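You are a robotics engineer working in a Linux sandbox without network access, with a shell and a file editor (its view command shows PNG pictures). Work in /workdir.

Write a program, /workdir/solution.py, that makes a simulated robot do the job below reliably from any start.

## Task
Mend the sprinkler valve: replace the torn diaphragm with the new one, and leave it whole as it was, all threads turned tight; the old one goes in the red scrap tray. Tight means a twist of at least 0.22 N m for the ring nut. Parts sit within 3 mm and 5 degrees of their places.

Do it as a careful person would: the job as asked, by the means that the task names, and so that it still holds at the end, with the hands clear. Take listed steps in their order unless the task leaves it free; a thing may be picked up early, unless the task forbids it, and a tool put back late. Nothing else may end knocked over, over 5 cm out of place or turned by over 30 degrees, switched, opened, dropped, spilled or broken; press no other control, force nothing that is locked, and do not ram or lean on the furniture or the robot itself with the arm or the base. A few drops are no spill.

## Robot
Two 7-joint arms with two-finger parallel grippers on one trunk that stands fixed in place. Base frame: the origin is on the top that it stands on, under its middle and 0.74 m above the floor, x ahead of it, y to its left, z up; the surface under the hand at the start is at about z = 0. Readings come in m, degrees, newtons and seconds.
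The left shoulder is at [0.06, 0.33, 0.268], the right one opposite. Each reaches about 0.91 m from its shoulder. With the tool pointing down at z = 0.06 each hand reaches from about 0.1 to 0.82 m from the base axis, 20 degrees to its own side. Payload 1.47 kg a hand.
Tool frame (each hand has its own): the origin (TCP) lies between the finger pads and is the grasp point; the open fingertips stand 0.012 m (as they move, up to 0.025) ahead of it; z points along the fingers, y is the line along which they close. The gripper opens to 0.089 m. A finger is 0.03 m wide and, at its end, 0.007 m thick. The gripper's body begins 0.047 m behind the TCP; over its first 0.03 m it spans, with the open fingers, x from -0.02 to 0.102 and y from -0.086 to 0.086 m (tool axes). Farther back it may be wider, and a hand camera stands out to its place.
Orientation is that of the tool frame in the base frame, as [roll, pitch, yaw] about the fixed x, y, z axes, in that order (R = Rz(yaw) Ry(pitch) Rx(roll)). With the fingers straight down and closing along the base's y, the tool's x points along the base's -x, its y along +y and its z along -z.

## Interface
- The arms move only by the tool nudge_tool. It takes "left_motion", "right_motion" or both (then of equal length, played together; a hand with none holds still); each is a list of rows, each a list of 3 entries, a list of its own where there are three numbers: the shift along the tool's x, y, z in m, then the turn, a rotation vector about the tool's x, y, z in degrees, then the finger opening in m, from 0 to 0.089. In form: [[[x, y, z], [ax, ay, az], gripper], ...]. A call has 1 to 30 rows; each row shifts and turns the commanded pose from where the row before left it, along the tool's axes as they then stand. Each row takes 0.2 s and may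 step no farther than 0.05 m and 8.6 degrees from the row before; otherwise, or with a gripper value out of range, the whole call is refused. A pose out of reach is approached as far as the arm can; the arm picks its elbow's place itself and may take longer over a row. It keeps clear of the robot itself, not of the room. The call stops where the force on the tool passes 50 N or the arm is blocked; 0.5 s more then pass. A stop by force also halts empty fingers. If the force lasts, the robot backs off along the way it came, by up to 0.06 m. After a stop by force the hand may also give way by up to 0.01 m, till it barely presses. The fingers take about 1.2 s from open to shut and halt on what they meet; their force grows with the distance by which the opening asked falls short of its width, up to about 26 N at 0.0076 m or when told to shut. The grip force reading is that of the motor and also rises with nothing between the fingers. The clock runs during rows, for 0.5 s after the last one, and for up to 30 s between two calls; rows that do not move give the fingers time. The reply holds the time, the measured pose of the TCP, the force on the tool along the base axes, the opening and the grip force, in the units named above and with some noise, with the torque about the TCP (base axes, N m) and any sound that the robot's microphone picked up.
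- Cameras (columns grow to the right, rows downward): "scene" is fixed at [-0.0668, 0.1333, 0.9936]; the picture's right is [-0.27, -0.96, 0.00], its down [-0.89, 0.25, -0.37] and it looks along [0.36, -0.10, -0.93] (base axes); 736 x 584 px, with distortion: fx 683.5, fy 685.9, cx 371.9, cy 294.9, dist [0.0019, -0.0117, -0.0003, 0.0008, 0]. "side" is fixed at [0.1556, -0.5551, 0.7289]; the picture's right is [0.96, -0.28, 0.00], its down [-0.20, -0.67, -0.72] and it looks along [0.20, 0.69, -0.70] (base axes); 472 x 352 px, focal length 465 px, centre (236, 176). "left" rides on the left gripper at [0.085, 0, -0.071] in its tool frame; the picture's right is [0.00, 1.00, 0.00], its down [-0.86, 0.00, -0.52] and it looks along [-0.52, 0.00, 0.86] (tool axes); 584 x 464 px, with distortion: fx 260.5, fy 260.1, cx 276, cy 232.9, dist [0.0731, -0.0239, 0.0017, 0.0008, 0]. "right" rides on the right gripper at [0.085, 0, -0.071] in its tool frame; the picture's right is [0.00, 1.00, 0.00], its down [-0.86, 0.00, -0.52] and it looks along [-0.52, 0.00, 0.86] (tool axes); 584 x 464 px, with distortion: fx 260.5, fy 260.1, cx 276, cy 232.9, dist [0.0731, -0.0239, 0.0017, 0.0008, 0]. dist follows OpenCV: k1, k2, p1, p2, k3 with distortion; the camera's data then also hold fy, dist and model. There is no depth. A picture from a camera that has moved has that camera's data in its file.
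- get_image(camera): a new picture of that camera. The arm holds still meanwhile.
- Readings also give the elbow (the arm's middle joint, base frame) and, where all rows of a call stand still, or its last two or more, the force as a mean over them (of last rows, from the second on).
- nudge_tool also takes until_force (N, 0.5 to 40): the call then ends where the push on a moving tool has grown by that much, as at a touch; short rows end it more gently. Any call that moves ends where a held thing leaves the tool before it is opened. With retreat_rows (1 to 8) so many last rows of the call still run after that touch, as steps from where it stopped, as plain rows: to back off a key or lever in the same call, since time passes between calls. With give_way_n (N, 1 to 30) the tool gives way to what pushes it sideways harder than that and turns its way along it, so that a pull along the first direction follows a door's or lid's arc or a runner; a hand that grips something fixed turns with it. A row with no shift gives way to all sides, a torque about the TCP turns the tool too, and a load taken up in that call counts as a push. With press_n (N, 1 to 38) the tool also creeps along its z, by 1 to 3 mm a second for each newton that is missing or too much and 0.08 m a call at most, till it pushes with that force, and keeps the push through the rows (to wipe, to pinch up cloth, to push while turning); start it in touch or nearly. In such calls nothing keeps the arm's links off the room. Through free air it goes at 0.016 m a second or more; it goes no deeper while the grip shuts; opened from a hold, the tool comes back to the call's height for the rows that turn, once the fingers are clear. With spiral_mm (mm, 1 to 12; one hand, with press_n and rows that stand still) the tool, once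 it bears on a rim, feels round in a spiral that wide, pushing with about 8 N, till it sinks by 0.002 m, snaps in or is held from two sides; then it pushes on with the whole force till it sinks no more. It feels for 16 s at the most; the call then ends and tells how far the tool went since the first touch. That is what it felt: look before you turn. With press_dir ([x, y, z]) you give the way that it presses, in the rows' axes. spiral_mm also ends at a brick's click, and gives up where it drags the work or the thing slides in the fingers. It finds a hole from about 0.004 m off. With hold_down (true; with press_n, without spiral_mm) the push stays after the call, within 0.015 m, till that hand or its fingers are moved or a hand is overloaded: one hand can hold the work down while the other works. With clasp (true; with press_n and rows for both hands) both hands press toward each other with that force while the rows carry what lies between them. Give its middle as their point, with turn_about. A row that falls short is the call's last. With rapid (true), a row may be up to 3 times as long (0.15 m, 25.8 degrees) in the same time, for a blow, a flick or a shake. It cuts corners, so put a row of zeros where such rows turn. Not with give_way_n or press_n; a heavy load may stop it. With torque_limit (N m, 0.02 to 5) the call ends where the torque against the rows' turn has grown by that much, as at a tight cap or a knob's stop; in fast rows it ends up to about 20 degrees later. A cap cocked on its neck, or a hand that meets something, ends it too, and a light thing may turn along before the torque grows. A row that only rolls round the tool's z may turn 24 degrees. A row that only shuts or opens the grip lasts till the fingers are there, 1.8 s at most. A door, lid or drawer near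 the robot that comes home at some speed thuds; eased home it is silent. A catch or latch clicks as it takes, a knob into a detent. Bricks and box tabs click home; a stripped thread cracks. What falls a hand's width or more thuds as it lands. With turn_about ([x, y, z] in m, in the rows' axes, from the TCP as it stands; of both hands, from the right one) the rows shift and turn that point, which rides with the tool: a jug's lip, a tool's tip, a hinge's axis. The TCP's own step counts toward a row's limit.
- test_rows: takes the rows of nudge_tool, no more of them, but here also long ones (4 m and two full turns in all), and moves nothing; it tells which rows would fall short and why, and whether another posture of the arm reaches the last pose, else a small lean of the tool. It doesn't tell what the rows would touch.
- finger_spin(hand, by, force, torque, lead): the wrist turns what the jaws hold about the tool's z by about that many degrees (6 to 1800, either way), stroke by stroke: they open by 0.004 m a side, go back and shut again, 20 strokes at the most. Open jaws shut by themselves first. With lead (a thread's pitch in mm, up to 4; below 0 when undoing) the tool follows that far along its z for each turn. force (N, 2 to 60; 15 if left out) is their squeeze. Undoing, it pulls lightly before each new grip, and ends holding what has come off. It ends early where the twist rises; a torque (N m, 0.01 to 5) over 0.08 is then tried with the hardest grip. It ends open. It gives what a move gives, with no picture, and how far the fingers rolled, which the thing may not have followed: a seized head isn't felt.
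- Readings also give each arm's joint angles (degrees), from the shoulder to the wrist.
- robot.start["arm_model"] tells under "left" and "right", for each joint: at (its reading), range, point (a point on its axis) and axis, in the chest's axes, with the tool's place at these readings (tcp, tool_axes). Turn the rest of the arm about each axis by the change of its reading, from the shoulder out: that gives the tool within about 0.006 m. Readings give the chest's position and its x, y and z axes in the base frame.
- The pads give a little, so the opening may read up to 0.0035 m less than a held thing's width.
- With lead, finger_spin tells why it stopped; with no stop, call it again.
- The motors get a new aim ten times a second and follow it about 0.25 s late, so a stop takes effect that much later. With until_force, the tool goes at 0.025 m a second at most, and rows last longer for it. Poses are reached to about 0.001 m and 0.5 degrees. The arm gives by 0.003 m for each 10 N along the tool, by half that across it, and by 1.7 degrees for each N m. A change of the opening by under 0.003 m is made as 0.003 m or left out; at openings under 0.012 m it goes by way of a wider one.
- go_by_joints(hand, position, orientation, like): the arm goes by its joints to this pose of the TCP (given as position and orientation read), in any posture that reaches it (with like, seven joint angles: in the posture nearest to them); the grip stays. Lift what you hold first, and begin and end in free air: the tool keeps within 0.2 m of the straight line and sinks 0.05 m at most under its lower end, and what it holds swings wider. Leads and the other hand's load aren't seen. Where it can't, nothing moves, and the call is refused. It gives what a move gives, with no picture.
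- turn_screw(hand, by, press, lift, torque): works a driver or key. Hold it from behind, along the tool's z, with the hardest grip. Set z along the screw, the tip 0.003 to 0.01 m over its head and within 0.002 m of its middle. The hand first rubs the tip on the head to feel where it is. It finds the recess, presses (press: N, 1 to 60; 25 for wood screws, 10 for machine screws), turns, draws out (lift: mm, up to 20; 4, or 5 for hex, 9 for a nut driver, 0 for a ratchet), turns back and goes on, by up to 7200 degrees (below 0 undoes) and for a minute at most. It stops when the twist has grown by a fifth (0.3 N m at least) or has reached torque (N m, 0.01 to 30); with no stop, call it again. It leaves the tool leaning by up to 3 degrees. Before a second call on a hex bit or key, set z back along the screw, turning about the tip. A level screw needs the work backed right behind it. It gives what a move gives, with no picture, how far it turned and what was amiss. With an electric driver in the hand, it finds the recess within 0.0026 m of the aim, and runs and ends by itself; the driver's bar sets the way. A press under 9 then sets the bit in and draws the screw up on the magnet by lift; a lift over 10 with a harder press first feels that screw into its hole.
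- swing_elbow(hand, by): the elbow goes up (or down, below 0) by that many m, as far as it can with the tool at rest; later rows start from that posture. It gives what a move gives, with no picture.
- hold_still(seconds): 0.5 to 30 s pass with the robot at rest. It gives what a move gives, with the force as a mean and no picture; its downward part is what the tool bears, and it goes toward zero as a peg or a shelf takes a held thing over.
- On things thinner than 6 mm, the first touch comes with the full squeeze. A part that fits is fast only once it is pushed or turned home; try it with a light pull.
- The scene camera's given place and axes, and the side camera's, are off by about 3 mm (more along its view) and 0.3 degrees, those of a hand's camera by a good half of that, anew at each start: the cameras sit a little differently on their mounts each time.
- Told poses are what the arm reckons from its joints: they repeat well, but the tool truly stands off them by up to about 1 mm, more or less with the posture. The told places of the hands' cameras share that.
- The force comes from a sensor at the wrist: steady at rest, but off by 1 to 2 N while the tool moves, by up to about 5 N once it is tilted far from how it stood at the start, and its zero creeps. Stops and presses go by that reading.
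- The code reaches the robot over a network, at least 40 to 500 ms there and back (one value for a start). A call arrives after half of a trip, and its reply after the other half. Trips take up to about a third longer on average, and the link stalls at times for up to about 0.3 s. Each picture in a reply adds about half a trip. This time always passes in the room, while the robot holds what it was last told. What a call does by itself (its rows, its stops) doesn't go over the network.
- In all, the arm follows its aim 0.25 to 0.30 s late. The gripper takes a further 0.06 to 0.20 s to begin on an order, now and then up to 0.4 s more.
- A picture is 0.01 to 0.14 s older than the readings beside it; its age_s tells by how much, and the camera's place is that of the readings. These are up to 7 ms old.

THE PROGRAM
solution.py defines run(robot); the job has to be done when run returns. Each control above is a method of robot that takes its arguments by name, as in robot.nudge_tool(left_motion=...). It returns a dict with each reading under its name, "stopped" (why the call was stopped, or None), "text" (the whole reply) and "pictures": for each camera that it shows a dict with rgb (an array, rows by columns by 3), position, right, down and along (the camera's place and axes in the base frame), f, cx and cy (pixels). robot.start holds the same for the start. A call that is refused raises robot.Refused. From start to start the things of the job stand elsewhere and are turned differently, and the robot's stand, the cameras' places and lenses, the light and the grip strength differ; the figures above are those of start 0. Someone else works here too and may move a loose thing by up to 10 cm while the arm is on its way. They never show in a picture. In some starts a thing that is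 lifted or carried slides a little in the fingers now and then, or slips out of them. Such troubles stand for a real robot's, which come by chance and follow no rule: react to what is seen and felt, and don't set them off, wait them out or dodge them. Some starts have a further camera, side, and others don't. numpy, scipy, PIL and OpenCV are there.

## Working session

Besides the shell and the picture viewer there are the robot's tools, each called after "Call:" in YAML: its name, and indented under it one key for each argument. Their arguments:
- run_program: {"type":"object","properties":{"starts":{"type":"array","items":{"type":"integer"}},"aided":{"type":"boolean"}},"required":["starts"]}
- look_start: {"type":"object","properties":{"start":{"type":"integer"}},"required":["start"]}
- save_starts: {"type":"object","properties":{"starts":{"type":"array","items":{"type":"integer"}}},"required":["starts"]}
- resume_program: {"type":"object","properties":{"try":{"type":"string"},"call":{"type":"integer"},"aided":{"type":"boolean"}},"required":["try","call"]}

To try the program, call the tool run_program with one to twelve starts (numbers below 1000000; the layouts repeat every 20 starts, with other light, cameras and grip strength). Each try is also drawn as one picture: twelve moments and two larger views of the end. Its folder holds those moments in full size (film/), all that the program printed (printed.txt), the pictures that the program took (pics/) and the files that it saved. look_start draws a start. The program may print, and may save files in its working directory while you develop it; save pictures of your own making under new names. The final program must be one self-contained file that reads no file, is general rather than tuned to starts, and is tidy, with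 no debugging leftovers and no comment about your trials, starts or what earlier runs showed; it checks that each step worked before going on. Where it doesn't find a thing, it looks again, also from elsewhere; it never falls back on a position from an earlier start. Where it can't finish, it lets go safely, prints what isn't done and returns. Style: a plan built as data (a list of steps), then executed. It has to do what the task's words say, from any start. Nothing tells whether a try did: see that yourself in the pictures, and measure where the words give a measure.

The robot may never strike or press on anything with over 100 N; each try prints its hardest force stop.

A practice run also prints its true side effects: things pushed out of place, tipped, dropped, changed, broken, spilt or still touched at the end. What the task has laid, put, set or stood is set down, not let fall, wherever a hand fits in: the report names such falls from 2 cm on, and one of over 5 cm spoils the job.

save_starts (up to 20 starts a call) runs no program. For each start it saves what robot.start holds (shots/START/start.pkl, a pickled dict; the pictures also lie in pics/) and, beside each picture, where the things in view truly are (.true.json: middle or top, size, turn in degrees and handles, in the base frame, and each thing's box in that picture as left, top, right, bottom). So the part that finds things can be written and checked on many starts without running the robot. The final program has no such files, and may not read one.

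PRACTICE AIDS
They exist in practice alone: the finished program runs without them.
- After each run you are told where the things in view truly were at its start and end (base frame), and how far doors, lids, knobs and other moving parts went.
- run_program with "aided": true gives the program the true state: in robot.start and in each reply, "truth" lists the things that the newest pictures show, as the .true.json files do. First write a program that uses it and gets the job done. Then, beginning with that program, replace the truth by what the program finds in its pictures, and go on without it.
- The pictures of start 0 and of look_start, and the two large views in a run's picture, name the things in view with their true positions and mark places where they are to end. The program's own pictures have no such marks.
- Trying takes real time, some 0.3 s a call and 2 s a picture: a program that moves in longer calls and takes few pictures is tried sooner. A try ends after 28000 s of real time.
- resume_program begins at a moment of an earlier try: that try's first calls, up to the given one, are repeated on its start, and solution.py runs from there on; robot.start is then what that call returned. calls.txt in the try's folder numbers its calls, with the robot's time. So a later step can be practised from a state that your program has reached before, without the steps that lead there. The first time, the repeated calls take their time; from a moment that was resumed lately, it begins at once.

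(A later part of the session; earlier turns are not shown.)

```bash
        print('    search', thing.colour, [('%.2f' % x[0], _r(x[1], 3), _r(x[2][:, 2], 1)) for x in sorted(r, key=lambda x: -x[0])[:3]]); return r
    View.fit, View.search = fit2, search2
    do = Job.do
    def do2(self, *a):
        print('STEP', a, 'call', self.robot.n, 't', self.robot.clock)
        try: return do(self, *a)
        finally:
            if a[0] in ('centre_on_valve', 'scrap'):
                cv2.imwrite('map_%s.png' % a[0], cv2.resize(np.uint8(255 * np.sqrt(self.table.heights(self.solids(), 0.0) / 0.28))[::-1, ::-1], None, fx=2, fy=2))
    Job.do = do2
def run(robot):
    import traceback, io, contextlib
    _setup()
    out = io.StringIO()
    try:
        with contextlib.redirect_stdout(out):
            try: _clean_run(_Spy(robot))
            except Exception: print('CRASH', traceback.format_exc())
    finally:
        open('trace.txt', 'w').write(out.getvalue())
        L = out.getvalue().split('\n')
        if 'CRASH' in out.getvalue(): print('\n'.join(L[-8:]))
        else: print('\n'.join(l[:150] for l in L if l and not l.startswith((' ', 'STEP'))))
E
cat > build.sh <<'E'
cat /workdir/mend.py /workdir/shim.py $1 > /workdir/solution.py && python3 -m py_compile /workdir/solution.py && echo built
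E
sh build.sh; cat > t14.py <<'E'
import pickle,sys,time,numpy as np
from mend import *
from lg import sheet
from tr import truth
class R:
    Refused=KeyError
ims=[]
for s in range(0,40,2):
    r=R(); r.start=pickle.load(open(f'shots/{s}/start.pkl','rb')); j=Job(r); v=View(r.start['pictures']['scene']); t=time.time()
    W=[j.valve,j.tray,j.things['new diaphragm']]
    ok=[j.spot(x,v) for x in W]; j.put_valve_at(j.valve.place)
    j.main=j.hand=j.hands[s%20 in(10,12)]
    S=[]
    for n in('ring nut','bonnet','spring'):
        p=j.things[n]; j.hand.load=p; pl=next(j.free_spots(p)); p.place=pl; j.hand.load=None; S.append(pl[:2].round(2).tolist())
    print(s,ok,[round(h.pose.heading) for h in j.hands],S,round(time.time()-t,1))
    ims.append(np.uint8(255*np.sqrt(j.table.heights(j.solids(),0.0)/.28))[::-1,::-1])
sheet(ims,5)
E
python3 t14.py
```

```text
built
0 [True, True, True] [-180, 180] [[0.46, -0.04], [0.43, 0.1], [0.42, 0.18]] 2.1
2 [True, True, True] [-180, 180] [[0.25, 0.12], [0.25, 0.02], [0.48, 0.15]] 1.8
4 [True, True, True] [-180, 180] [[0.35, 0.26], [0.34, 0.14], [0.33, 0.07]] 2.0
6 [True, True, True] [-180, 180] [[0.21, 0.12], [0.48, -0.04], [0.24, 0.03]] 2.6
8 [True, True, True] [-180, 180] [[0.33, 0.1], [0.34, 0.19], [0.13, 0.08]] 3.2
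10 [True, True, True] [-180, 180] [[0.1, 0.13], [0.33, 0.14], [0.34, 0.06]] 1.7
12 [True, True, True] [180, 180] [[0.1, 0.13], [0.35, 0.24], [0.34, 0.07]] 2.1
14 [True, True, True] [-180, 180] [[0.2, 0.11], [0.2, 0.0], [0.41, 0.12]] 2.5
16 [True, True, True] [-180, 180] [[0.2, 0.11], [0.22, 0.01], [0.44, 0.13]] 2.1
18 [True, True, True] [-180, 180] [[0.14, 0.08], [0.34, 0.1], [0.34, -0.06]] 1.5
20 [True, True, True] [-180, 180] [[0.45, -0.04], [0.43, 0.1], [0.42, 0.17]] 2.7
22 [True, True, True] [-180, 180] [[0.25, 0.12], [0.26, 0.01], [0.48, 0.16]] 1.6
24 [True, True, True] [-180, 180] [[0.34, 0.25], [0.33, 0.14], [0.32, 0.06]] 2.2
26 [True, True, True] [-180, 180] [[0.2, 0.11], [0.23, 0.03], [0.42, 0.12]] 2.3
28 [True, True, True] [-180, 180] [[0.33, 0.12], [0.13, 0.08], [0.32, 0.04]] 2.7
30 [True, True, True] [180, 180] [[0.1, 0.13], [0.35, -0.01], [0.33, 0.14]] 1.9
32 [True, True, True] [180, 180] [[0.34, 0.24], [0.1, 0.13], [0.33, 0.07]] 2.6
34 [True, True, True] [-180, 180] [[0.2, 0.11], [0.2, 0.0], [0.41, 0.12]] 2.7
36 [True, True, True] [-180, 180] [[0.2, 0.11], [0.22, 0.01], [0.43, 0.19]] 1.9
38 [True, True, True] [-180, 180] [[0.34, 0.1], [0.13, 0.07], [0.34, -0.06]] 2.2
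```

```bash
cd /workdir && cat mend.py
```

```text
"""Mend the sprinkler valve: swap the torn diaphragm for the new one and close the valve tight.

Things are found by matching the outlines of simple solids to the colours in the pictures.
The valve's axis is then felt with the fingers, which also calibrates the hand's camera.
Lengths are in metres and angles in degrees.
"""
import math
from dataclasses import dataclass, field
from typing import NamedTuple

import cv2
import numpy as np
from scipy.spatial.transform import Rotation

PLAN = [
    ("survey", None),
    ("centre_on_valve", None),
    ("unscrew", "ring nut"),
    ("set_aside", "ring nut"),
    ("set_aside", "bonnet"),
    ("set_aside", "spring"),
    ("scrap", "torn diaphragm"),
    ("insert", "new diaphragm"),
    ("insert", "spring"),
    ("insert", "bonnet"),
    ("screw_on", "ring nut"),
    ("withdraw", None),
]
ATTEMPTS = 8

UP = np.array([0.0, 0.0, 1.0])
FLAT = np.array([1.0, 1.0, 0.0])
PITCH = 0.003
TIGHT = 0.4
NUT_TIGHT_AT = 0.072
TRAY_FLOOR = 0.004
SHOULDERS = {"left": np.array([0.06, 0.33, 0.0]), "right": np.array([0.06, -0.33, 0.0])}


class Retry(Exception):
    """The step did not work and is to be begun again."""


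class GiveUp(Exception):
    """The job cannot be finished."""


# ---------------------------------------------------------------------------------------------
# Shapes: lists of (material, corners of a convex solid), from the foot upward.

def turn(axis, degrees):
    return Rotation.from_euler(axis, degrees, degrees=True).as_matrix()


def drum(radius, low, high, top_radius=None):
    a = np.linspace(0, 2 * np.pi, 32, endpoint=False)
    return np.vstack([np.column_stack([r * np.cos(a), r * np.sin(a), np.full_like(a, z)])
                      for r, z in ((radius, low), (top_radius or radius, high))])


def pipe(radius, half_length):
    return drum(radius, -half_length, half_length)[:, [0, 2, 1]] + 0.037 * UP


def box(xs, ys, zs):
    return np.array([[x, y, z] for x in xs for y in ys for z in zs])


def posed(shape, place, axes=np.eye(3)):
    return [(material, corners @ axes.T + place) for material, corners in shape]


def corners_of(shape):
    return np.vstack([corners for _, corners in shape])


def diaphragm(disc, stem):
    return [(disc, drum(0.019, 0.0005, 0.004)), (stem, drum(0.0048, 0.004, 0.0245))]


BODY = [("board", box((-0.045, 0.045), (-0.14, 0.14), (0.0, 0.012))), ("white", pipe(0.0155, 0.13)),
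        ("dark", pipe(0.018, 0.05)), ("dark", drum(0.0245, 0.025, 0.081))]
NUT = [("grey", drum(0.029, 0.001, 0.0172)), ("any", drum(0.016, 0.0152, 0.0152))]
BONNET = [("green", drum(0.0235, 0.006, 0.009)), ("green", drum(0.016, 0.009, 0.026)),
          ("green", drum(0.016, 0.026, 0.032, 0.0115)), ("dark", drum(0.0115, 0.032, 0.0595))]
SPRING = [("coil", drum(0.008, -0.0005, 0.0245))]
TRAY = [("red", np.vstack([drum(0.011, 0.0, 0.024) + at for at in box((-0.048, 0.048), (-0.038, 0.038), (0,))]))]
VALVE_TOP = posed(NUT[:1], NUT_TIGHT_AT * UP) + posed(BONNET[1:], 0.075 * UP)
ROBOT = [("any", corners) for corners in
         [drum(0.052, 0.0, 0.06), box((-0.06, 0.067), (-0.026, 0.026), (0.08, 0.115)),
          box((-0.09, 0.015), (-0.03, 0.03), (0.1, 0.25))]
         + [drum(r, 0.0, h) + at for r, h in ((0.064, 0.02), (0.05, 0.25)) for at in SHOULDERS.values()]]


def fingertip(opening):
    """How far the fingertips stand ahead of the TCP."""
    return 0.012 + 0.013 * math.sqrt(max(0.0, 1 - (opening / 0.089) ** 2))


def fingers(opening):
    tip, half = fingertip(opening), opening / 2
    shape = []
    for side in (-1, 1):
        end = box((-0.015, 0.015), (side * half, side * (half + 0.007)), (tip,))
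        knuckle = box((-0.015, 0.015), (side * half, side * (half + 0.02)), (tip - 0.04,))
        root = box((-0.018, 0.018), (side * 0.01, side * (0.055 + 0.7 * half)), (-0.047,))
        shape += [("any", np.vstack([end, knuckle])), ("any", np.vstack([knuckle, root]))]
    return shape


def gripper_points(opening):
    """Points that fill the gripper, in the tool's axes."""
    def blend(count):
        return np.column_stack([np.linspace(1, 0, count), np.linspace(0, 1, count)])
    body = np.kron(np.kron(blend(9), blend(12)), blend(2)) @ box((-0.03, 0.105), (-0.086, 0.086), (-0.08, -0.045))
    weights = np.kron(np.kron(blend(6), blend(4)), blend(4))
    return np.vstack([body] + [weights @ corners for _, corners in fingers(opening)])


@dataclass
class Thing:
    shape: list
    colour: str                 # the material by which it is spotted
    round: bool = True
    tips: float = 0.0           # height of the fingertips over its foot in a grip
    width: float = 0.0          # its width there
    opening: float = 0.0        # how wide the fingers open around it
    seat: float = 0.0           # height of its foot when it is put into the valve
    seated: bool = False
    place: np.ndarray = None    # its foot, as last known
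    axes: np.ndarray = field(default_factory=lambda: np.eye(3))
    lost: bool = True
    heading: float = None       # the hand's heading when it was set down

    def solids(self):
        return posed(self.shape, self.place, self.axes)


def job_things():
    return {
        "valve": Thing(BODY + VALVE_TOP, "green", round=False),
        "tray": Thing(TRAY, "red", round=False),
        "ring nut": Thing(NUT, "grey", tips=0.0045, width=0.0587, opening=0.075, seat=0.080, seated=True),
        "bonnet": Thing(BONNET, "green", tips=0.0385, width=0.024, opening=0.042, seat=0.075, seated=True),
        "spring": Thing(SPRING, "coil", tips=0.0105, width=0.0158, opening=0.032, seat=0.074, seated=True),
        "torn diaphragm": Thing(diaphragm("worn", "any"), "worn", tips=0.014, width=0.0084, opening=0.026,
                                seat=0.070, seated=True),
        "new diaphragm": Thing(diaphragm("blue", "white"), "blue", tips=0.014, width=0.0084, opening=0.026,
                               seat=0.070),
    }


# ---------------------------------------------------------------------------------------------
# Seeing

def ramp(value, zero, one):
    return np.clip((value - zero) / (one - zero), 0.0, 1.0)


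def blur(image, sigma):
    return cv2.GaussianBlur(image, (0, 0), sigma)


def window(image, low, high):
    """The part of an image between two pixel corners, zero outside it."""
    shift = np.float32([[1, 0, -low[0]], [0, 1, -low[1]]])
    return cv2.warpAffine(image, shift, tuple(map(int, high - low)), flags=cv2.INTER_NEAREST)


def materials(rgb, seen):
    """How much each pixel looks like each material, judged against the colour of the table's wood."""
    log = np.log(blur(np.float32(rgb), 0.7) + 6)
    tone = np.dstack([log[..., 0] - log[..., 1], log[..., 2] - log[..., 1], log.mean(axis=2)])
    sample = tone[::4, ::4][seen[::4, ::4] > 0]
    wood = np.array([0.09, -0.3, 0.0])
    for width in (0.1, 0.06, 0.04, 0.03, 0.03):
        weight = np.exp(-np.sum((sample - wood)[:, :2] ** 2, axis=1) / (2 * width ** 2)) + 1e-12
        wood = weight @ sample / weight.sum()
    red, blue, light = np.moveaxis(tone - np.float32(wood), 2, 0)
    cool, green = blue - red, -blue - red
    looks = {"blue": ramp(cool, 0.45, 1.1), "green": ramp(green, 0.05, 0.45), "red": ramp(red, 0.25, 0.65)}
    plain = 1 - np.maximum.reduce(list(looks.values()))
    pale = ramp(cool, 0.05, 0.22) * plain
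    ground = blur(cv2.morphologyEx(blur(cool, 1.5), cv2.MORPH_OPEN, np.ones((41, 41))), 3)
    looks.update(board=ramp(-cool, 0.05, 0.18) * plain,
                 white=pale * ramp(light, -0.25, 0.15),
                 dark=np.maximum(pale * ramp(light, 0.15, -0.15), plain * ramp(light, -0.6, -1.0)),
                 grey=ramp(cool, 0.03, 0.3) * plain * ramp(light, 0.3, 0.05),
                 worn=ramp(cool, 0.03, 0.18) * plain,
                 coil=ramp(cool - ground, 0.03, 0.15) * plain,
                 wood=ramp(abs(cool), 0.14, 0.08) * ramp(abs(green), 0.14, 0.08) * ramp(light, -1.0, -0.7))
    return looks


class View:
    """One picture with its camera. `shift` corrects the camera's told place."""

    def __init__(self, picture, shift=0.0, gripper=None):
        self.eye = np.array(picture["position"]) + shift
        self.axes = np.array([picture["right"], picture["down"], picture["along"]])
        self.focal = np.array([picture["f"], picture.get("fy", picture["f"])])
        self.centre = np.array([picture["cx"], picture["cy"]])
        self.dist = picture.get("dist", np.zeros(5))
        self.size = np.array(picture["rgb"].shape[1::-1])
        self.clear = np.ones(self.size[::-1], np.float32)
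        if gripper:
            self.clear[int(0.9 * self.size[1]):] = 0
            self.clear *= 1 - self.covered(gripper)
        self.seen = self.clear
        self.looks = materials(picture["rgb"], self.clear)

    def project(self, points):
        local = (points - self.eye) @ self.axes.T
        flat = np.clip(local[..., :2] / np.maximum(local[..., 2:], 1e-3), -3.0, 3.0)
        x, y = flat[..., 0], flat[..., 1]
        k1, k2, p1, p2, k3 = self.dist
        rr = np.minimum(x * x + y * y, 2.2)
        scale = 1 + rr * (k1 + rr * (k2 + rr * k3))
        bent = [x * scale + 2 * p1 * x * y + p2 * (rr + 2 * x * x), y * scale + 2 * p2 * x * y + p1 * (rr + 2 * y * y)]
        return np.stack(bent, axis=-1) * self.focal + self.centre

    def covered(self, solids):
        mask = np.zeros(self.size[::-1], np.uint8)
        for _, corners in solids:
            if np.all((corners - self.eye) @ self.axes[2] > 0):
                cv2.fillConvexPoly(mask, cv2.convexHull(np.int32(self.project(corners))), 1)
        return cv2.dilate(mask, np.ones((5, 5)))

    def ignore(self, solids):
        self.seen = self.clear * (1 - self.covered(solids))

    def sample(self, material, points):
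        """How much the picture looks like the material at these points; zero where they are not seen."""
        image = np.float32(self.seen * self.looks.get(material, 1.0))
        pixels = np.float32(self.project(points)).reshape(len(points), -1, 2)
        return cv2.remap(image, pixels, None, cv2.INTER_LINEAR).reshape(points.shape[:-1])

    def share(self, material, place, radius):
        """The share of a circle, as far as it is seen, that shows the material."""
        circle = drum(radius, 0.0, 0.0) + place
        return self.sample(material, circle).sum() / max(self.sample("any", circle).sum(), 8.0)

    def match(self, solids, reach, edge):
        """Slide the solids' outlines over the picture. Gives the best level shift and its quality, 0 to 1."""
        middle = corners_of(solids).mean(axis=0)
        pixel = self.project(middle)
        if np.any(pixel < 0) or np.any(pixel > self.size) or np.linalg.norm(middle - self.eye) < 0.07:
            return np.zeros(3), 0.0
        per_metre = (self.project(middle + 0.001 * np.eye(3)[:2]) - pixel).T / 0.001
        scale = np.abs(per_metre).sum(axis=1).max()
        sigma, slack = max(1.2, edge * scale), int(reach * scale) + 2
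        pixels = self.project(corners_of(solids))
        low, high = np.int32(pixels.min(axis=0) - 3 * sigma), np.int32(pixels.max(axis=0) + 3 * sigma)
        names = sorted({material for material, _ in solids})
        canvas = np.zeros(3 * (high - low)[::-1], np.uint8)
        for material, corners in solids:
            hull = cv2.convexHull(np.int32(16 * (3 * (self.project(corners) - low) + 1)))
            cv2.fillConvexPoly(canvas, hull, names.index(material) + 1, shift=4)
        seen, around = window(self.seen, low, high), window(self.seen, low - slack, high + slack)
        response, whole, shown = 0.0, 1e-9, 0.0
        for label, material in enumerate(names, 1):
            if material in self.looks:
                mask = cv2.resize(np.float32(canvas == label), seen.shape[::-1], interpolation=cv2.INTER_AREA)
                mask = blur(mask, 0.8)
                kernel = mask - blur(mask, sigma)
                whole, shown = whole + np.sum(kernel * mask), shown + np.sum(kernel * mask * seen)
                area = window(self.looks[material], low - slack, high + slack) * around
                response = response + cv2.matchTemplate(area, kernel * seen, cv2.TM_CCORR)
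        row, column = np.unravel_index(np.argmax(response[1:-1, 1:-1]), (2 * slack - 1,) * 2)
        peak = response[row:row + 3, column:column + 3]
        fine = [np.clip((c - a) / max(2 * (2 * b - a - c), 1e-9), -1, 1) for a, b, c in (peak[1], peak[:, 1])]
        shift = np.linalg.solve(per_metre, np.array([column, row]) + 1 - slack + fine)
        return np.append(shift, 0.0), float(peak[1, 1] / max(shown, 0.5 * whole))

    def fit(self, shape, place, axes=np.eye(3), reach=0.008):
        """The best match near a place, as (quality, place, axes)."""
        for reach, edge in ((reach, 0.003), (0.002, 0.0015)):
            shift, quality = self.match(posed(shape, place, axes), reach, edge)
            place = place + shift
        return quality, place, axes

    def search(self, thing, zone):
        """The good matches for a thing, as (quality, place, axes), in a zone (a mask over the table's grid)."""
        height = np.mean([corners[:, 2].max() for material, corners in thing.shape if material == thing.colour])
        hits = GRID[zone & (self.sample(thing.colour, GRID + height * UP) > 0.45)]
        turns = [np.eye(3)] if thing.round else [turn("z", angle) for angle in range(0, 180, 15)]
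        rough = []
        for seed in np.unique(np.round(hits / 0.025), axis=0) * 0.025:
            for axes in turns:
                shift, quality = self.match(posed(thing.shape, seed, axes), 0.018, 0.004)
                rough.append((quality, seed + shift, axes))
        found = []
        for quality, place, axes in sorted(rough, key=lambda match: -match[0]):
            if quality > 0.25 and all(np.linalg.norm(place - other[1]) > 0.02 for other in found):
                best = self.fit(thing.shape, place, axes)
                for angle in () if thing.round else (6, -6, 3, -3, 1.5, -1.5):
                    other = self.fit(thing.shape, best[1], turn("z", angle) @ best[2])
                    best = other if other[0] > best[0] else best
                found.append(best)
        return found


# ---------------------------------------------------------------------------------------------
# The table as a map

CELL = 0.004
GRID = np.stack(np.meshgrid(np.arange(-0.12, 0.76, CELL), np.arange(-0.62, 0.62, CELL), [0.0], indexing="ij"), -1)[:, :, 0]


def cell(points):
    index = np.clip(np.round((points[..., :2] - GRID[0, 0, :2]) / CELL), 0, np.array(GRID.shape[:2]) - 1).astype(int)
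    return index[..., 0], index[..., 1]


def disc(radius):
    return cv2.getStructuringElement(cv2.MORPH_ELLIPSE, (2 * round(radius / CELL) + 1,) * 2)


def depth_inside(mask):
    return cv2.distanceTransform(np.uint8(mask), cv2.DIST_L2, 5) * CELL


def distance_from(place):
    return np.linalg.norm((GRID - place) * FLAT, axis=2)


def relief(solids):
    heights = np.zeros(GRID.shape[:2], np.float32)
< truncated lines 330-636 >
...* [1, 0, 1]
        part.seated = False
        hand.follow([hand.pose.raised(0.03)], step=0.005)

    def reach_into_valve(self, part):
        self.use(self.main)
        goal = self.approach([self.grip_pose(part, self.stroke[0])], 0.02, part.opening)
        if not goal or self.hand.follow([goal], step=0.003, until_force=6):
            raise Retry("the fingers did not get down around it")
        return goal

    def reach_for(self, part):
        """Bring the open fingers down around a part on the table, looking again on the way."""
        for hand in sorted(self.hands, key=lambda hand: hand is not self.hand):
            self.use(hand)
            headings = hand.headings(part.place, part.heading)
            goal = self.approach((goal for lean in (0, 20, -20, 32, -32) for goal in self.with_room(
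                [self.grip_pose(part, heading, lean) for heading in headings], part.opening, part)), 0.05, part.opening)
            if goal:
                break
        else:
            self.use(self.main)
            part.lost = True
            raise Retry("no hand can get at it")
        expected = part.place
        if not self.spot(part, hand.view()) or np.linalg.norm(part.place - expected) > 0.006:
            raise Retry("it is not where it was")
        goal = self.grip_pose(part, goal.heading, goal.lean)
        blocked = hand.follow([goal.at(hand.pose.place[2]), goal], step=0.004, until_force=6)
        quality, place, _ = hand.view().fit(part.shape, part.place)
        if blocked or quality < 0.3 or np.linalg.norm(place - part.place) > 0.004:
            hand.follow([goal.raised(0.05)], step=0.01)
            self.spot(part, hand.view())
            raise Retry("it is not between the fingers")
        return goal

    def let_go(self):
        """Open the fingers on a part that has been set down, and rise from it."""
        hand, part = self.hand, self.hand.load
        hand.load = None
        hand.set_opening(part.opening)
        hand.follow([hand.pose.raised(0.045)], step=0.015)

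    def free_spots(self, part):
        """Places with room for the part, within easy reach, those near the valve first."""
        radius = np.abs(corners_of(part.shape)[:, 0]).max()
        room = depth_inside(self.table.heights(self.solids(), 0.0) == 0) - radius
        usable = (room > 0.02) & (GRID[..., 0] > 0.1) & (distance_from(np.zeros(3)) > 0.15)
        for hand in self.hands:
            distance = distance_from(SHOULDERS[hand.name])
            usable &= (distance > 0.26) & (distance < 0.64) if hand in (self.main, self.hand) else distance > 0.2
        cost = np.where(usable, distance_from(self.valve.place) - 4 * np.minimum(room, 0.055), np.inf)
        while np.isfinite(cost.min()):
            place = GRID[np.unravel_index(np.argmin(cost), cost.shape)]
            cost[distance_from(place) < 0.03] = np.inf
            yield place

    def put_down(self, part):
        """Stand the held part on a free spot of the table."""
        hand = self.hand
        goal = self.approach((goal for place in self.free_spots(part) for goal in self.with_room(
            [self.put_pose(place, heading) for heading in hand.headings(place)], part.opening)[:3]), 0.02, part.opening)
        if not goal:
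            raise GiveUp("there is no free spot for it")
        if hand.lower(goal) > 0.013:
            self.table.bare &= distance_from(goal.place) > 0.04
            self.table.top = self.table.top & (distance_from(goal.place) > 0.04)
            raise Retry("something is in the way on the table")
        part.place, part.heading = hand.load_pose() * FLAT, goal.heading
        self.let_go()
        if not self.spot(part, hand.view()):
            raise Retry("it does not stand where it was put")

    # The steps of the plan

    def survey(self):
        """Find the valve, the tray and the new diaphragm, map the table, and choose the hand for the work."""
        def overviews():
            yield View(self.robot.start["pictures"]["scene"])
            for hand in self.hands:
                self.rest(hand)
            yield self.scene()
            for hand in self.hands:
                for x, y, twist in ((0.28, 0.12, 120), (0.28, -0.1, 120), (0.3, -0.1, 20), (0.2, -0.1, -70)):
                    place = np.array([x, y * hand.side, 0.38])
                    route = [Pose(place, hand.outward(place) - hand.side * twist)]
                    if hand.reaches(route):
                        hand.follow(route)
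                        yield hand.view()
                self.rest(hand)

        wanted = [self.valve, self.tray, self.things["new diaphragm"]]
        for count, view in enumerate(overviews(), 1):
            for thing in wanted:
                if thing.lost:
                    self.spot(thing, view)
            self.table.add(view, self.solids())
            if count > 1 and not any(thing.lost for thing in wanted):
                break
        else:
            raise GiveUp("the valve, the tray and the new diaphragm were not all found")
        self.put_valve_at(self.valve.place)

        def ease(hand):
            distances = [np.linalg.norm(thing.place - SHOULDERS[hand.name]) for thing in wanted]
            valve, tray, new = (min(distance - 0.2, 0.75 - distance) for distance in distances)
            return min(valve, tray, max(new, 0.025))

        self.main = self.hand = max(self.hands, key=ease)
        for hand in self.hands:
            if count > 2:
                self.rest(hand)

    def centre_on_valve(self):
        """Look at the valve from two sides, feel its axis by gripping the nut, and calibrate the camera on it."""
        hand, nut = self.hand, self.nut
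        outward = hand.outward(nut.place)
        for low, high in ((-112, 112), (-135, 45), (-45, 135), (-70, 70), (-135, -15), (15, 135)):
            sweep = [self.grip_pose(nut, outward + twist) for twist in np.linspace(low, high, 16)]
            if (len(self.with_room([pose.raised(0.02) for pose in sweep], 0.089, nut)) == len(sweep)
                    and hand.reaches([sweep[-1].at(hand.place[2]), sweep[-1], sweep[0]])):
                break
        else:
            raise GiveUp("there is no room to turn the nut")
        self.stroke = first, last = outward + low, outward + high
        sightings = []
        for heading in (last, first):
            if not self.approach([self.grip_pose(nut, heading)], 0.085, 0.08):
                raise Retry("the hand cannot get over the valve")
            view = hand.view()
            quality, place, _ = view.fit(VALVE_TOP, self.valve.place, reach=0.022)
            if quality < 0.45:
                raise Retry("the valve does not show clearly")
            sightings.append((place[:2], hand.axes[:2, :2]))
            self.table.add(view, self.solids())
        equations = np.vstack([np.hstack([np.eye(2), axes]) for _, axes in sightings])
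        axis = np.linalg.solve(equations, np.concatenate([place for place, _ in sightings]))[:2]
        self.put_valve_at(np.append(axis, 0.0))
        touches = []
        for heading in (first + 90, first):
            goal = self.grip_pose(nut, heading)
            hand.follow([goal.at(hand.pose.place[2])], swing=20)
            if hand.follow([goal], step=0.004, until_force=6) or not hand.grip(nut):
                hand.set_opening(0.08)
                raise Retry("the fingers did not close on the nut")
            touches.append((hand.axes[:2, 1], hand.axes[:2, 1] @ hand.place[:2]))
            hand.set_opening(nut.opening)
        axis = np.linalg.solve(*map(np.array, zip(*touches)))
        self.put_valve_at(np.append(axis, 0.0))
        hand.camera_shift[:2] += np.mean([axes.T @ (axis - place) for place, axes in sightings], axis=0)

    def turn_nut(self, start, end, limit):
        """One stroke on the nut, following its thread. Tells whether the twist reached the limit."""
        hand, nut = self.hand, self.nut
        hand.set_opening(nut.opening)
        hand.follow([self.grip_pose(nut, start)], step=0.004, swing=22, torque_limit=1.0)
        if not hand.grip(nut):
            hand.set_opening(nut.opening)
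            raise Retry("the fingers did not close on the nut")
        goal = self.grip_pose(nut, end).raised(PITCH * (end - start) / 360)
        limited = hand.follow([goal], swing=10, torque_limit=limit)
        height = nut.place[2] + PITCH * (hand.pose.heading - start) / 360
        nut.place = self.valve.place + np.clip(height, NUT_TIGHT_AT, nut.seat) * UP
        return limited

    def unscrew(self, nut):
        """Turn the nut stroke by stroke until it follows a light pull."""
        hand, (first, last) = self.hand, self.stroke
        if not nut.seated:
            return
        if hand.place[2] > 0.12:
            self.reach_into_valve(nut)
        while self.thread < 2400:
            self.turn_nut(first, last, 1.5)
            self.thread += hand.pose.heading - first
            start, weight = hand.pose, hand.force[2]
            held = hand.follow([start.raised(0.004)], step=0.001, until_force=6) or hand.force[2] < weight - 3
            if not held and not hand.follow([start.raised(0.016)], step=0.002, until_force=6):
                hand.load, hand.load_foot = nut, (nut.tips + fingertip(nut.width)) * UP
                nut.seated = False
                return
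            hand.follow([start], step=0.002, until_force=20)
        raise GiveUp("the nut does not come off")

    def set_aside(self, part):
        self.take(part)
        self.put_down(part)

    def scrap(self, part):
        """Set a part down in the tray."""
        self.take(part)
        hand, tray = self.hand, self.tray
        if tray.lost:
            self.seek(tray)
        middle = tray.place + TRAY_FLOOR * UP
        goals = [self.put_pose(middle, heading) for heading in hand.headings(middle)]
        goal = self.approach(self.with_room(goals, part.opening, tray), 0.07, part.opening)
        if not goal:
            self.put_down(part)
            self.use(next(other for other in self.hands if other is not hand))
            raise Retry("this hand cannot reach the tray")
        if not self.spot(tray, hand.view()) or np.linalg.norm((tray.place - middle) * FLAT) > 0.015:
            raise Retry("the tray is not where it was")
        middle = tray.place + TRAY_FLOOR * UP
        goal = self.put_pose(middle, goal.heading)
        hand.follow([goal.raised(0.04)], step=0.02)
        if hand.lower(goal) > 0.013 or hand.view().share("red", middle, 0.028) < 0.8:
            hand.follow([goal.raised(0.07)], step=0.01)
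            self.spot(tray, hand.view())
            raise Retry("it did not come down inside the tray")
        part.place = middle
        self.let_go()
        if hand.view().fit(part.shape, middle)[0] < 0.4:
            part.lost = True
            raise Retry("it does not show in the tray")

    def insert(self, part):
        """Put a part in its seat on the valve."""
        self.take(part)
        if self.hand is not self.main or abs(self.hand.pose.lean) > 1:
            self.put_down(part)
            self.use(self.main)
            raise Retry("it has to be taken anew, straight and by the main hand")
        hand, seat = self.hand, self.valve.place + part.seat * UP
        goal = self.approach([self.put_pose(seat, self.stroke[0])], 0.02, part.opening)
        if not goal:
            raise Retry("the hand cannot get over the valve")
        if abs(hand.lower(goal)) > 0.0025:
            hand.follow([goal.raised(0.04)], step=0.005)
            self.put_down(part)
            raise Retry("it did not sink into its seat")
        part.place, part.seated = seat, True
        self.let_go()

    def screw_on(self, nut):
        """Set the nut on its thread and turn it until the wrist feels that it is tight."""
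        self.insert(nut)
        hand, (first, last) = self.hand, self.stroke
        turned = 0.0
        while turned < self.thread + 900:
            limited = self.turn_nut(last, first, 0.25)
            turned += last - hand.pose.heading
            if limited and self.nut_is_tight():
                if turned > 0.5 * self.thread:
                    return
                self.thread = 0.0
                self.unscrew(nut)
                raise Retry("the nut jammed at the start of its thread")
        hand.set_opening(nut.opening)
        raise Retry("the nut did not take the thread")

    def nut_is_tight(self):
        hand = self.hand
        hand.set_opening(self.nut.opening)
        hand.follow([self.grip_pose(self.nut, np.mean(self.stroke))], swing=22, torque_limit=1.0)
        reply = hand.read(self.robot.finger_spin(hand=hand.name, by=60, force=25, lead=1000 * PITCH, torque=TIGHT))
        hand.aim_where_it_is()
        hand.opening = min(hand.width, 0.089)
        return "rose to the torque" in reply["text"]

    def withdraw(self):
        """Take the hand away, and see that the valve is whole."""
        hand = self.hand
        hand.set_opening(0.08)
        hand.follow([self.grip_pose(self.nut, hand.pose.heading).raised(0.085)], step=0.02)
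        quality, place, _ = hand.view().fit(VALVE_TOP, self.valve.place)
        hand.follow([hand.pose.at(0.3)])
        if quality < 0.45 or np.linalg.norm(place - self.valve.place) > 0.003:
            raise GiveUp("the closed valve does not look as it did")

    def let_go_safely(self):
        """Set down whatever is held, open the fingers and rise clear."""
        for _ in range(3):
            try:
                if self.hand.load:
                    self.put_down(self.hand.load)
            except (Retry, GiveUp, self.robot.Refused):
                continue
        try:
            if self.hand.load:
                self.hand.lower(self.hand.pose.at(0.03))
                self.let_go()
            self.hand.set_opening(max(self.hand.opening, min(self.hand.width + 0.015, 0.089)))
            self.hand.follow([self.hand.pose.at(max(0.3, self.hand.place[2]))])
        except (Retry, self.robot.Refused) as trouble:
            print(f"The hand could not be taken clear: {trouble}")

    def do(self, action, name):
        for _ in range(ATTEMPTS):
            try:
                return getattr(self, action)(*([self.things[name]] if name else []))
            except Retry as trouble:
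                reason = trouble
                print(f"{describe(action, name)}: {reason}; trying again")
        raise GiveUp(reason)


def describe(action, name):
    return f"{action.replace('_', ' ')} {name or ''}".strip()


def run(robot):
    job = Job(robot)
    for index, step in enumerate(PLAN):
        try:
            job.do(*step)
        except (GiveUp, robot.Refused) as trouble:
            job.let_go_safely()
            print(f"Stopped at '{describe(*step)}': {trouble}.")
            print("Not done: " + ", ".join(describe(*rest) for rest in PLAN[index:]) + ".")
            return
    print("The valve is mended and tight, and the torn diaphragm is in the scrap tray.")
```

```bash
cd /workdir && cat shim.py && cat build.sh && cat lg.py && ls runs
```

```text
# ---- debug shim (not part of the final program)
_clean_run = run
def _r(x, n=4): return np.round(np.array(x, float), n).tolist()
class _Spy:
    def __init__(s, robot):
        s.robot, s.start, s.Refused, s.n, s.clock, s.pics, s.truth = robot, robot.start, robot.Refused, 0, 0, 0, {}
    def __getattr__(s, name):
        f = getattr(s.robot, name)
        def call(**k):
            s.n += 1
            try: r = f(**k)
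            except Exception as e:
                print('      #%d %s REFUSED %s' % (s.n, name, e)); raise
            s.clock = r.get('clock', s.clock)
            for t in r.get('truth', []):
                if 'centre' in t: s.truth[t['name']] = t
            if name == 'test_rows':
                if 'every row' not in r['text']: print('      #%d test %s' % (s.n, ' '.join(r['text'].split())[:170]))
            elif name == 'get_image':
                print('      #%d pic %s' % (s.n, k['camera']), [(t['name'][-8:], t['centre'], t['tilt']) for t in r.get('truth', []) if 'centre' in t and t['name'] != 'leaflet'])
            else:
                h = k.get('hand') or ('left' if 'left_motion' in k else 'right')
                rows = k.get(h + '_motion', [])
                ex = [l for l in r['text'].split('\n') if l.strip() and not l.startswith(('clock', 'left', 'right', 'chest', 'stopped', 'truth'))]
                print('      #%d t%.0f %s %dr %s p%s w%.4f F%s Tz%.2f j4,7 %s %s %s' % (s.n, s.clock, h[0], len(rows), {a: b for a, b in k.items() if 'motion' not in a} or '', r[h + '_position'], r[h + '_grip_width'], r[h + '_wrist_force'], r[h + '_torque'][2], [round(r[h + '_joint angles'][i]) for i in (3, 6)], (r['stopped'] or '')[:75], str(ex)[:300] if ex else ''))
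            return r
        return call
def _trace(cls, name, show):
    f = getattr(cls, name)
    def g(self, *a, **k):
        r = f(self, *a, **k); print('   ', name, show(self, r, *a)); return r
    setattr(cls, name, g)
def _name(job, t): return [n for n, x in job.things.items() if x is t][0]
def _setup():
    _trace(Job, 'spot', lambda s, r, t, v: (_name(s, t), r, None if t.place is None else _r(t.place)))
    _trace(Job, 'approach', lambda s, r, *a: r and (s.hand.name, _r(r.place), round(r.heading), round(r.heading - s.hand.outward(r.place)), r.lean))
    _trace(Hand, 'lower', lambda s, r, g: ('gap %.1f' % (1000 * r), 'xy err', _r(1000 * (s.place - g.place)[:2], 1), 'foot', None if s.load_foot is None else _r(1000 * s.load_foot, 1)))
    _trace(Job, 'centre_on_valve', lambda s, r: (s.main.name, _r(s.valve.place), 'cam', _r(1000 * s.main.camera_shift, 1), _r(s.stroke, 0)))
    fit, search = View.fit, View.search
    def fit2(self, *a, **k):
        r = fit(self, *a, **k)
        if not getattr(self, 'busy', 0): print('    fit Q%.2f' % r[0], _r(r[1]), 'shift', _r(1000 * (r[1] - a[1]), 1))
        return r
    def search2(self, thing, *a):
        self.busy = 1; r = search(self, thing, *a); self.busy = 0
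        print('    search', thing.colour, [('%.2f' % x[0], _r(x[1], 3), _r(x[2][:, 2], 1)) for x in sorted(r, key=lambda x: -x[0])[:3]]); return r
    View.fit, View.search = fit2, search2
    do = Job.do
    def do2(self, *a):
        print('STEP', a, 'call', self.robot.n, 't', self.robot.clock)
        try: return do(self, *a)
        finally:
            if a[0] in ('centre_on_valve', 'scrap'):
                cv2.imwrite('map_%s.png' % a[0], cv2.resize(np.uint8(255 * np.sqrt(self.table.heights(self.solids(), 0.0) / 0.28))[::-1, ::-1], None, fx=2, fy=2))
    Job.do = do2
def run(robot):
    import traceback, io, contextlib
    _setup()
    out = io.StringIO()
    try:
        with contextlib.redirect_stdout(out):
            try: _clean_run(_Spy(robot))
            except Exception: print('CRASH', traceback.format_exc())
    finally:
        open('trace.txt', 'w').write(out.getvalue())
        L = out.getvalue().split('\n')
        if 'CRASH' in out.getvalue(): print('\n'.join(L[-8:]))
        else: print('\n'.join(l[:150] for l in L if l and not l.startswith((' ', 'STEP'))))
cat /workdir/mend.py /workdir/shim.py $1 > /workdir/solution.py && python3 -m py_compile /workdir/solution.py && echo built
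import pickle,glob,numpy as np,cv2,functools
@functools.lru_cache(None)
def log(run):
    return pickle.load(open(glob.glob(f'/workdir/runs/{run}')[0]+'/log.pkl','rb'))
def sheet(ims,cols,path='/workdir/tmp/m1.png',labels=None):
    h=max(i.shape[0] for i in ims);w=max(i.shape[1] for i in ims)
    rows=-(-len(ims)//cols);out=np.zeros((rows*h,cols*w,3),'uint8')
    for k,i in enumerate(ims):
        if i.ndim==2: i=np.dstack([i]*3)
        i=np.ascontiguousarray(i)
        if labels: cv2.putText(i,str(labels[k]),(3,12),0,0.42,(255,255,0),1)
        out[k//cols*h:k//cols*h+i.shape[0],k%cols*w:k%cols*w+i.shape[1]]=i
    cv2.imwrite(path,out[...,::-1])
002_start0
003_start0
004_start0
005_start0
006_start0
007_start0
008_start0
009_start0
010_start0
011_start0
012_start1
012_start2
012_start3
012_start4
013_start1
013_start2
013_start3
013_start4
014_start10
014_start11
014_start12
014_start13
014_start14
014_start15
014_start4
014_start5
014_start6
014_start7
014_start8
014_start9
```

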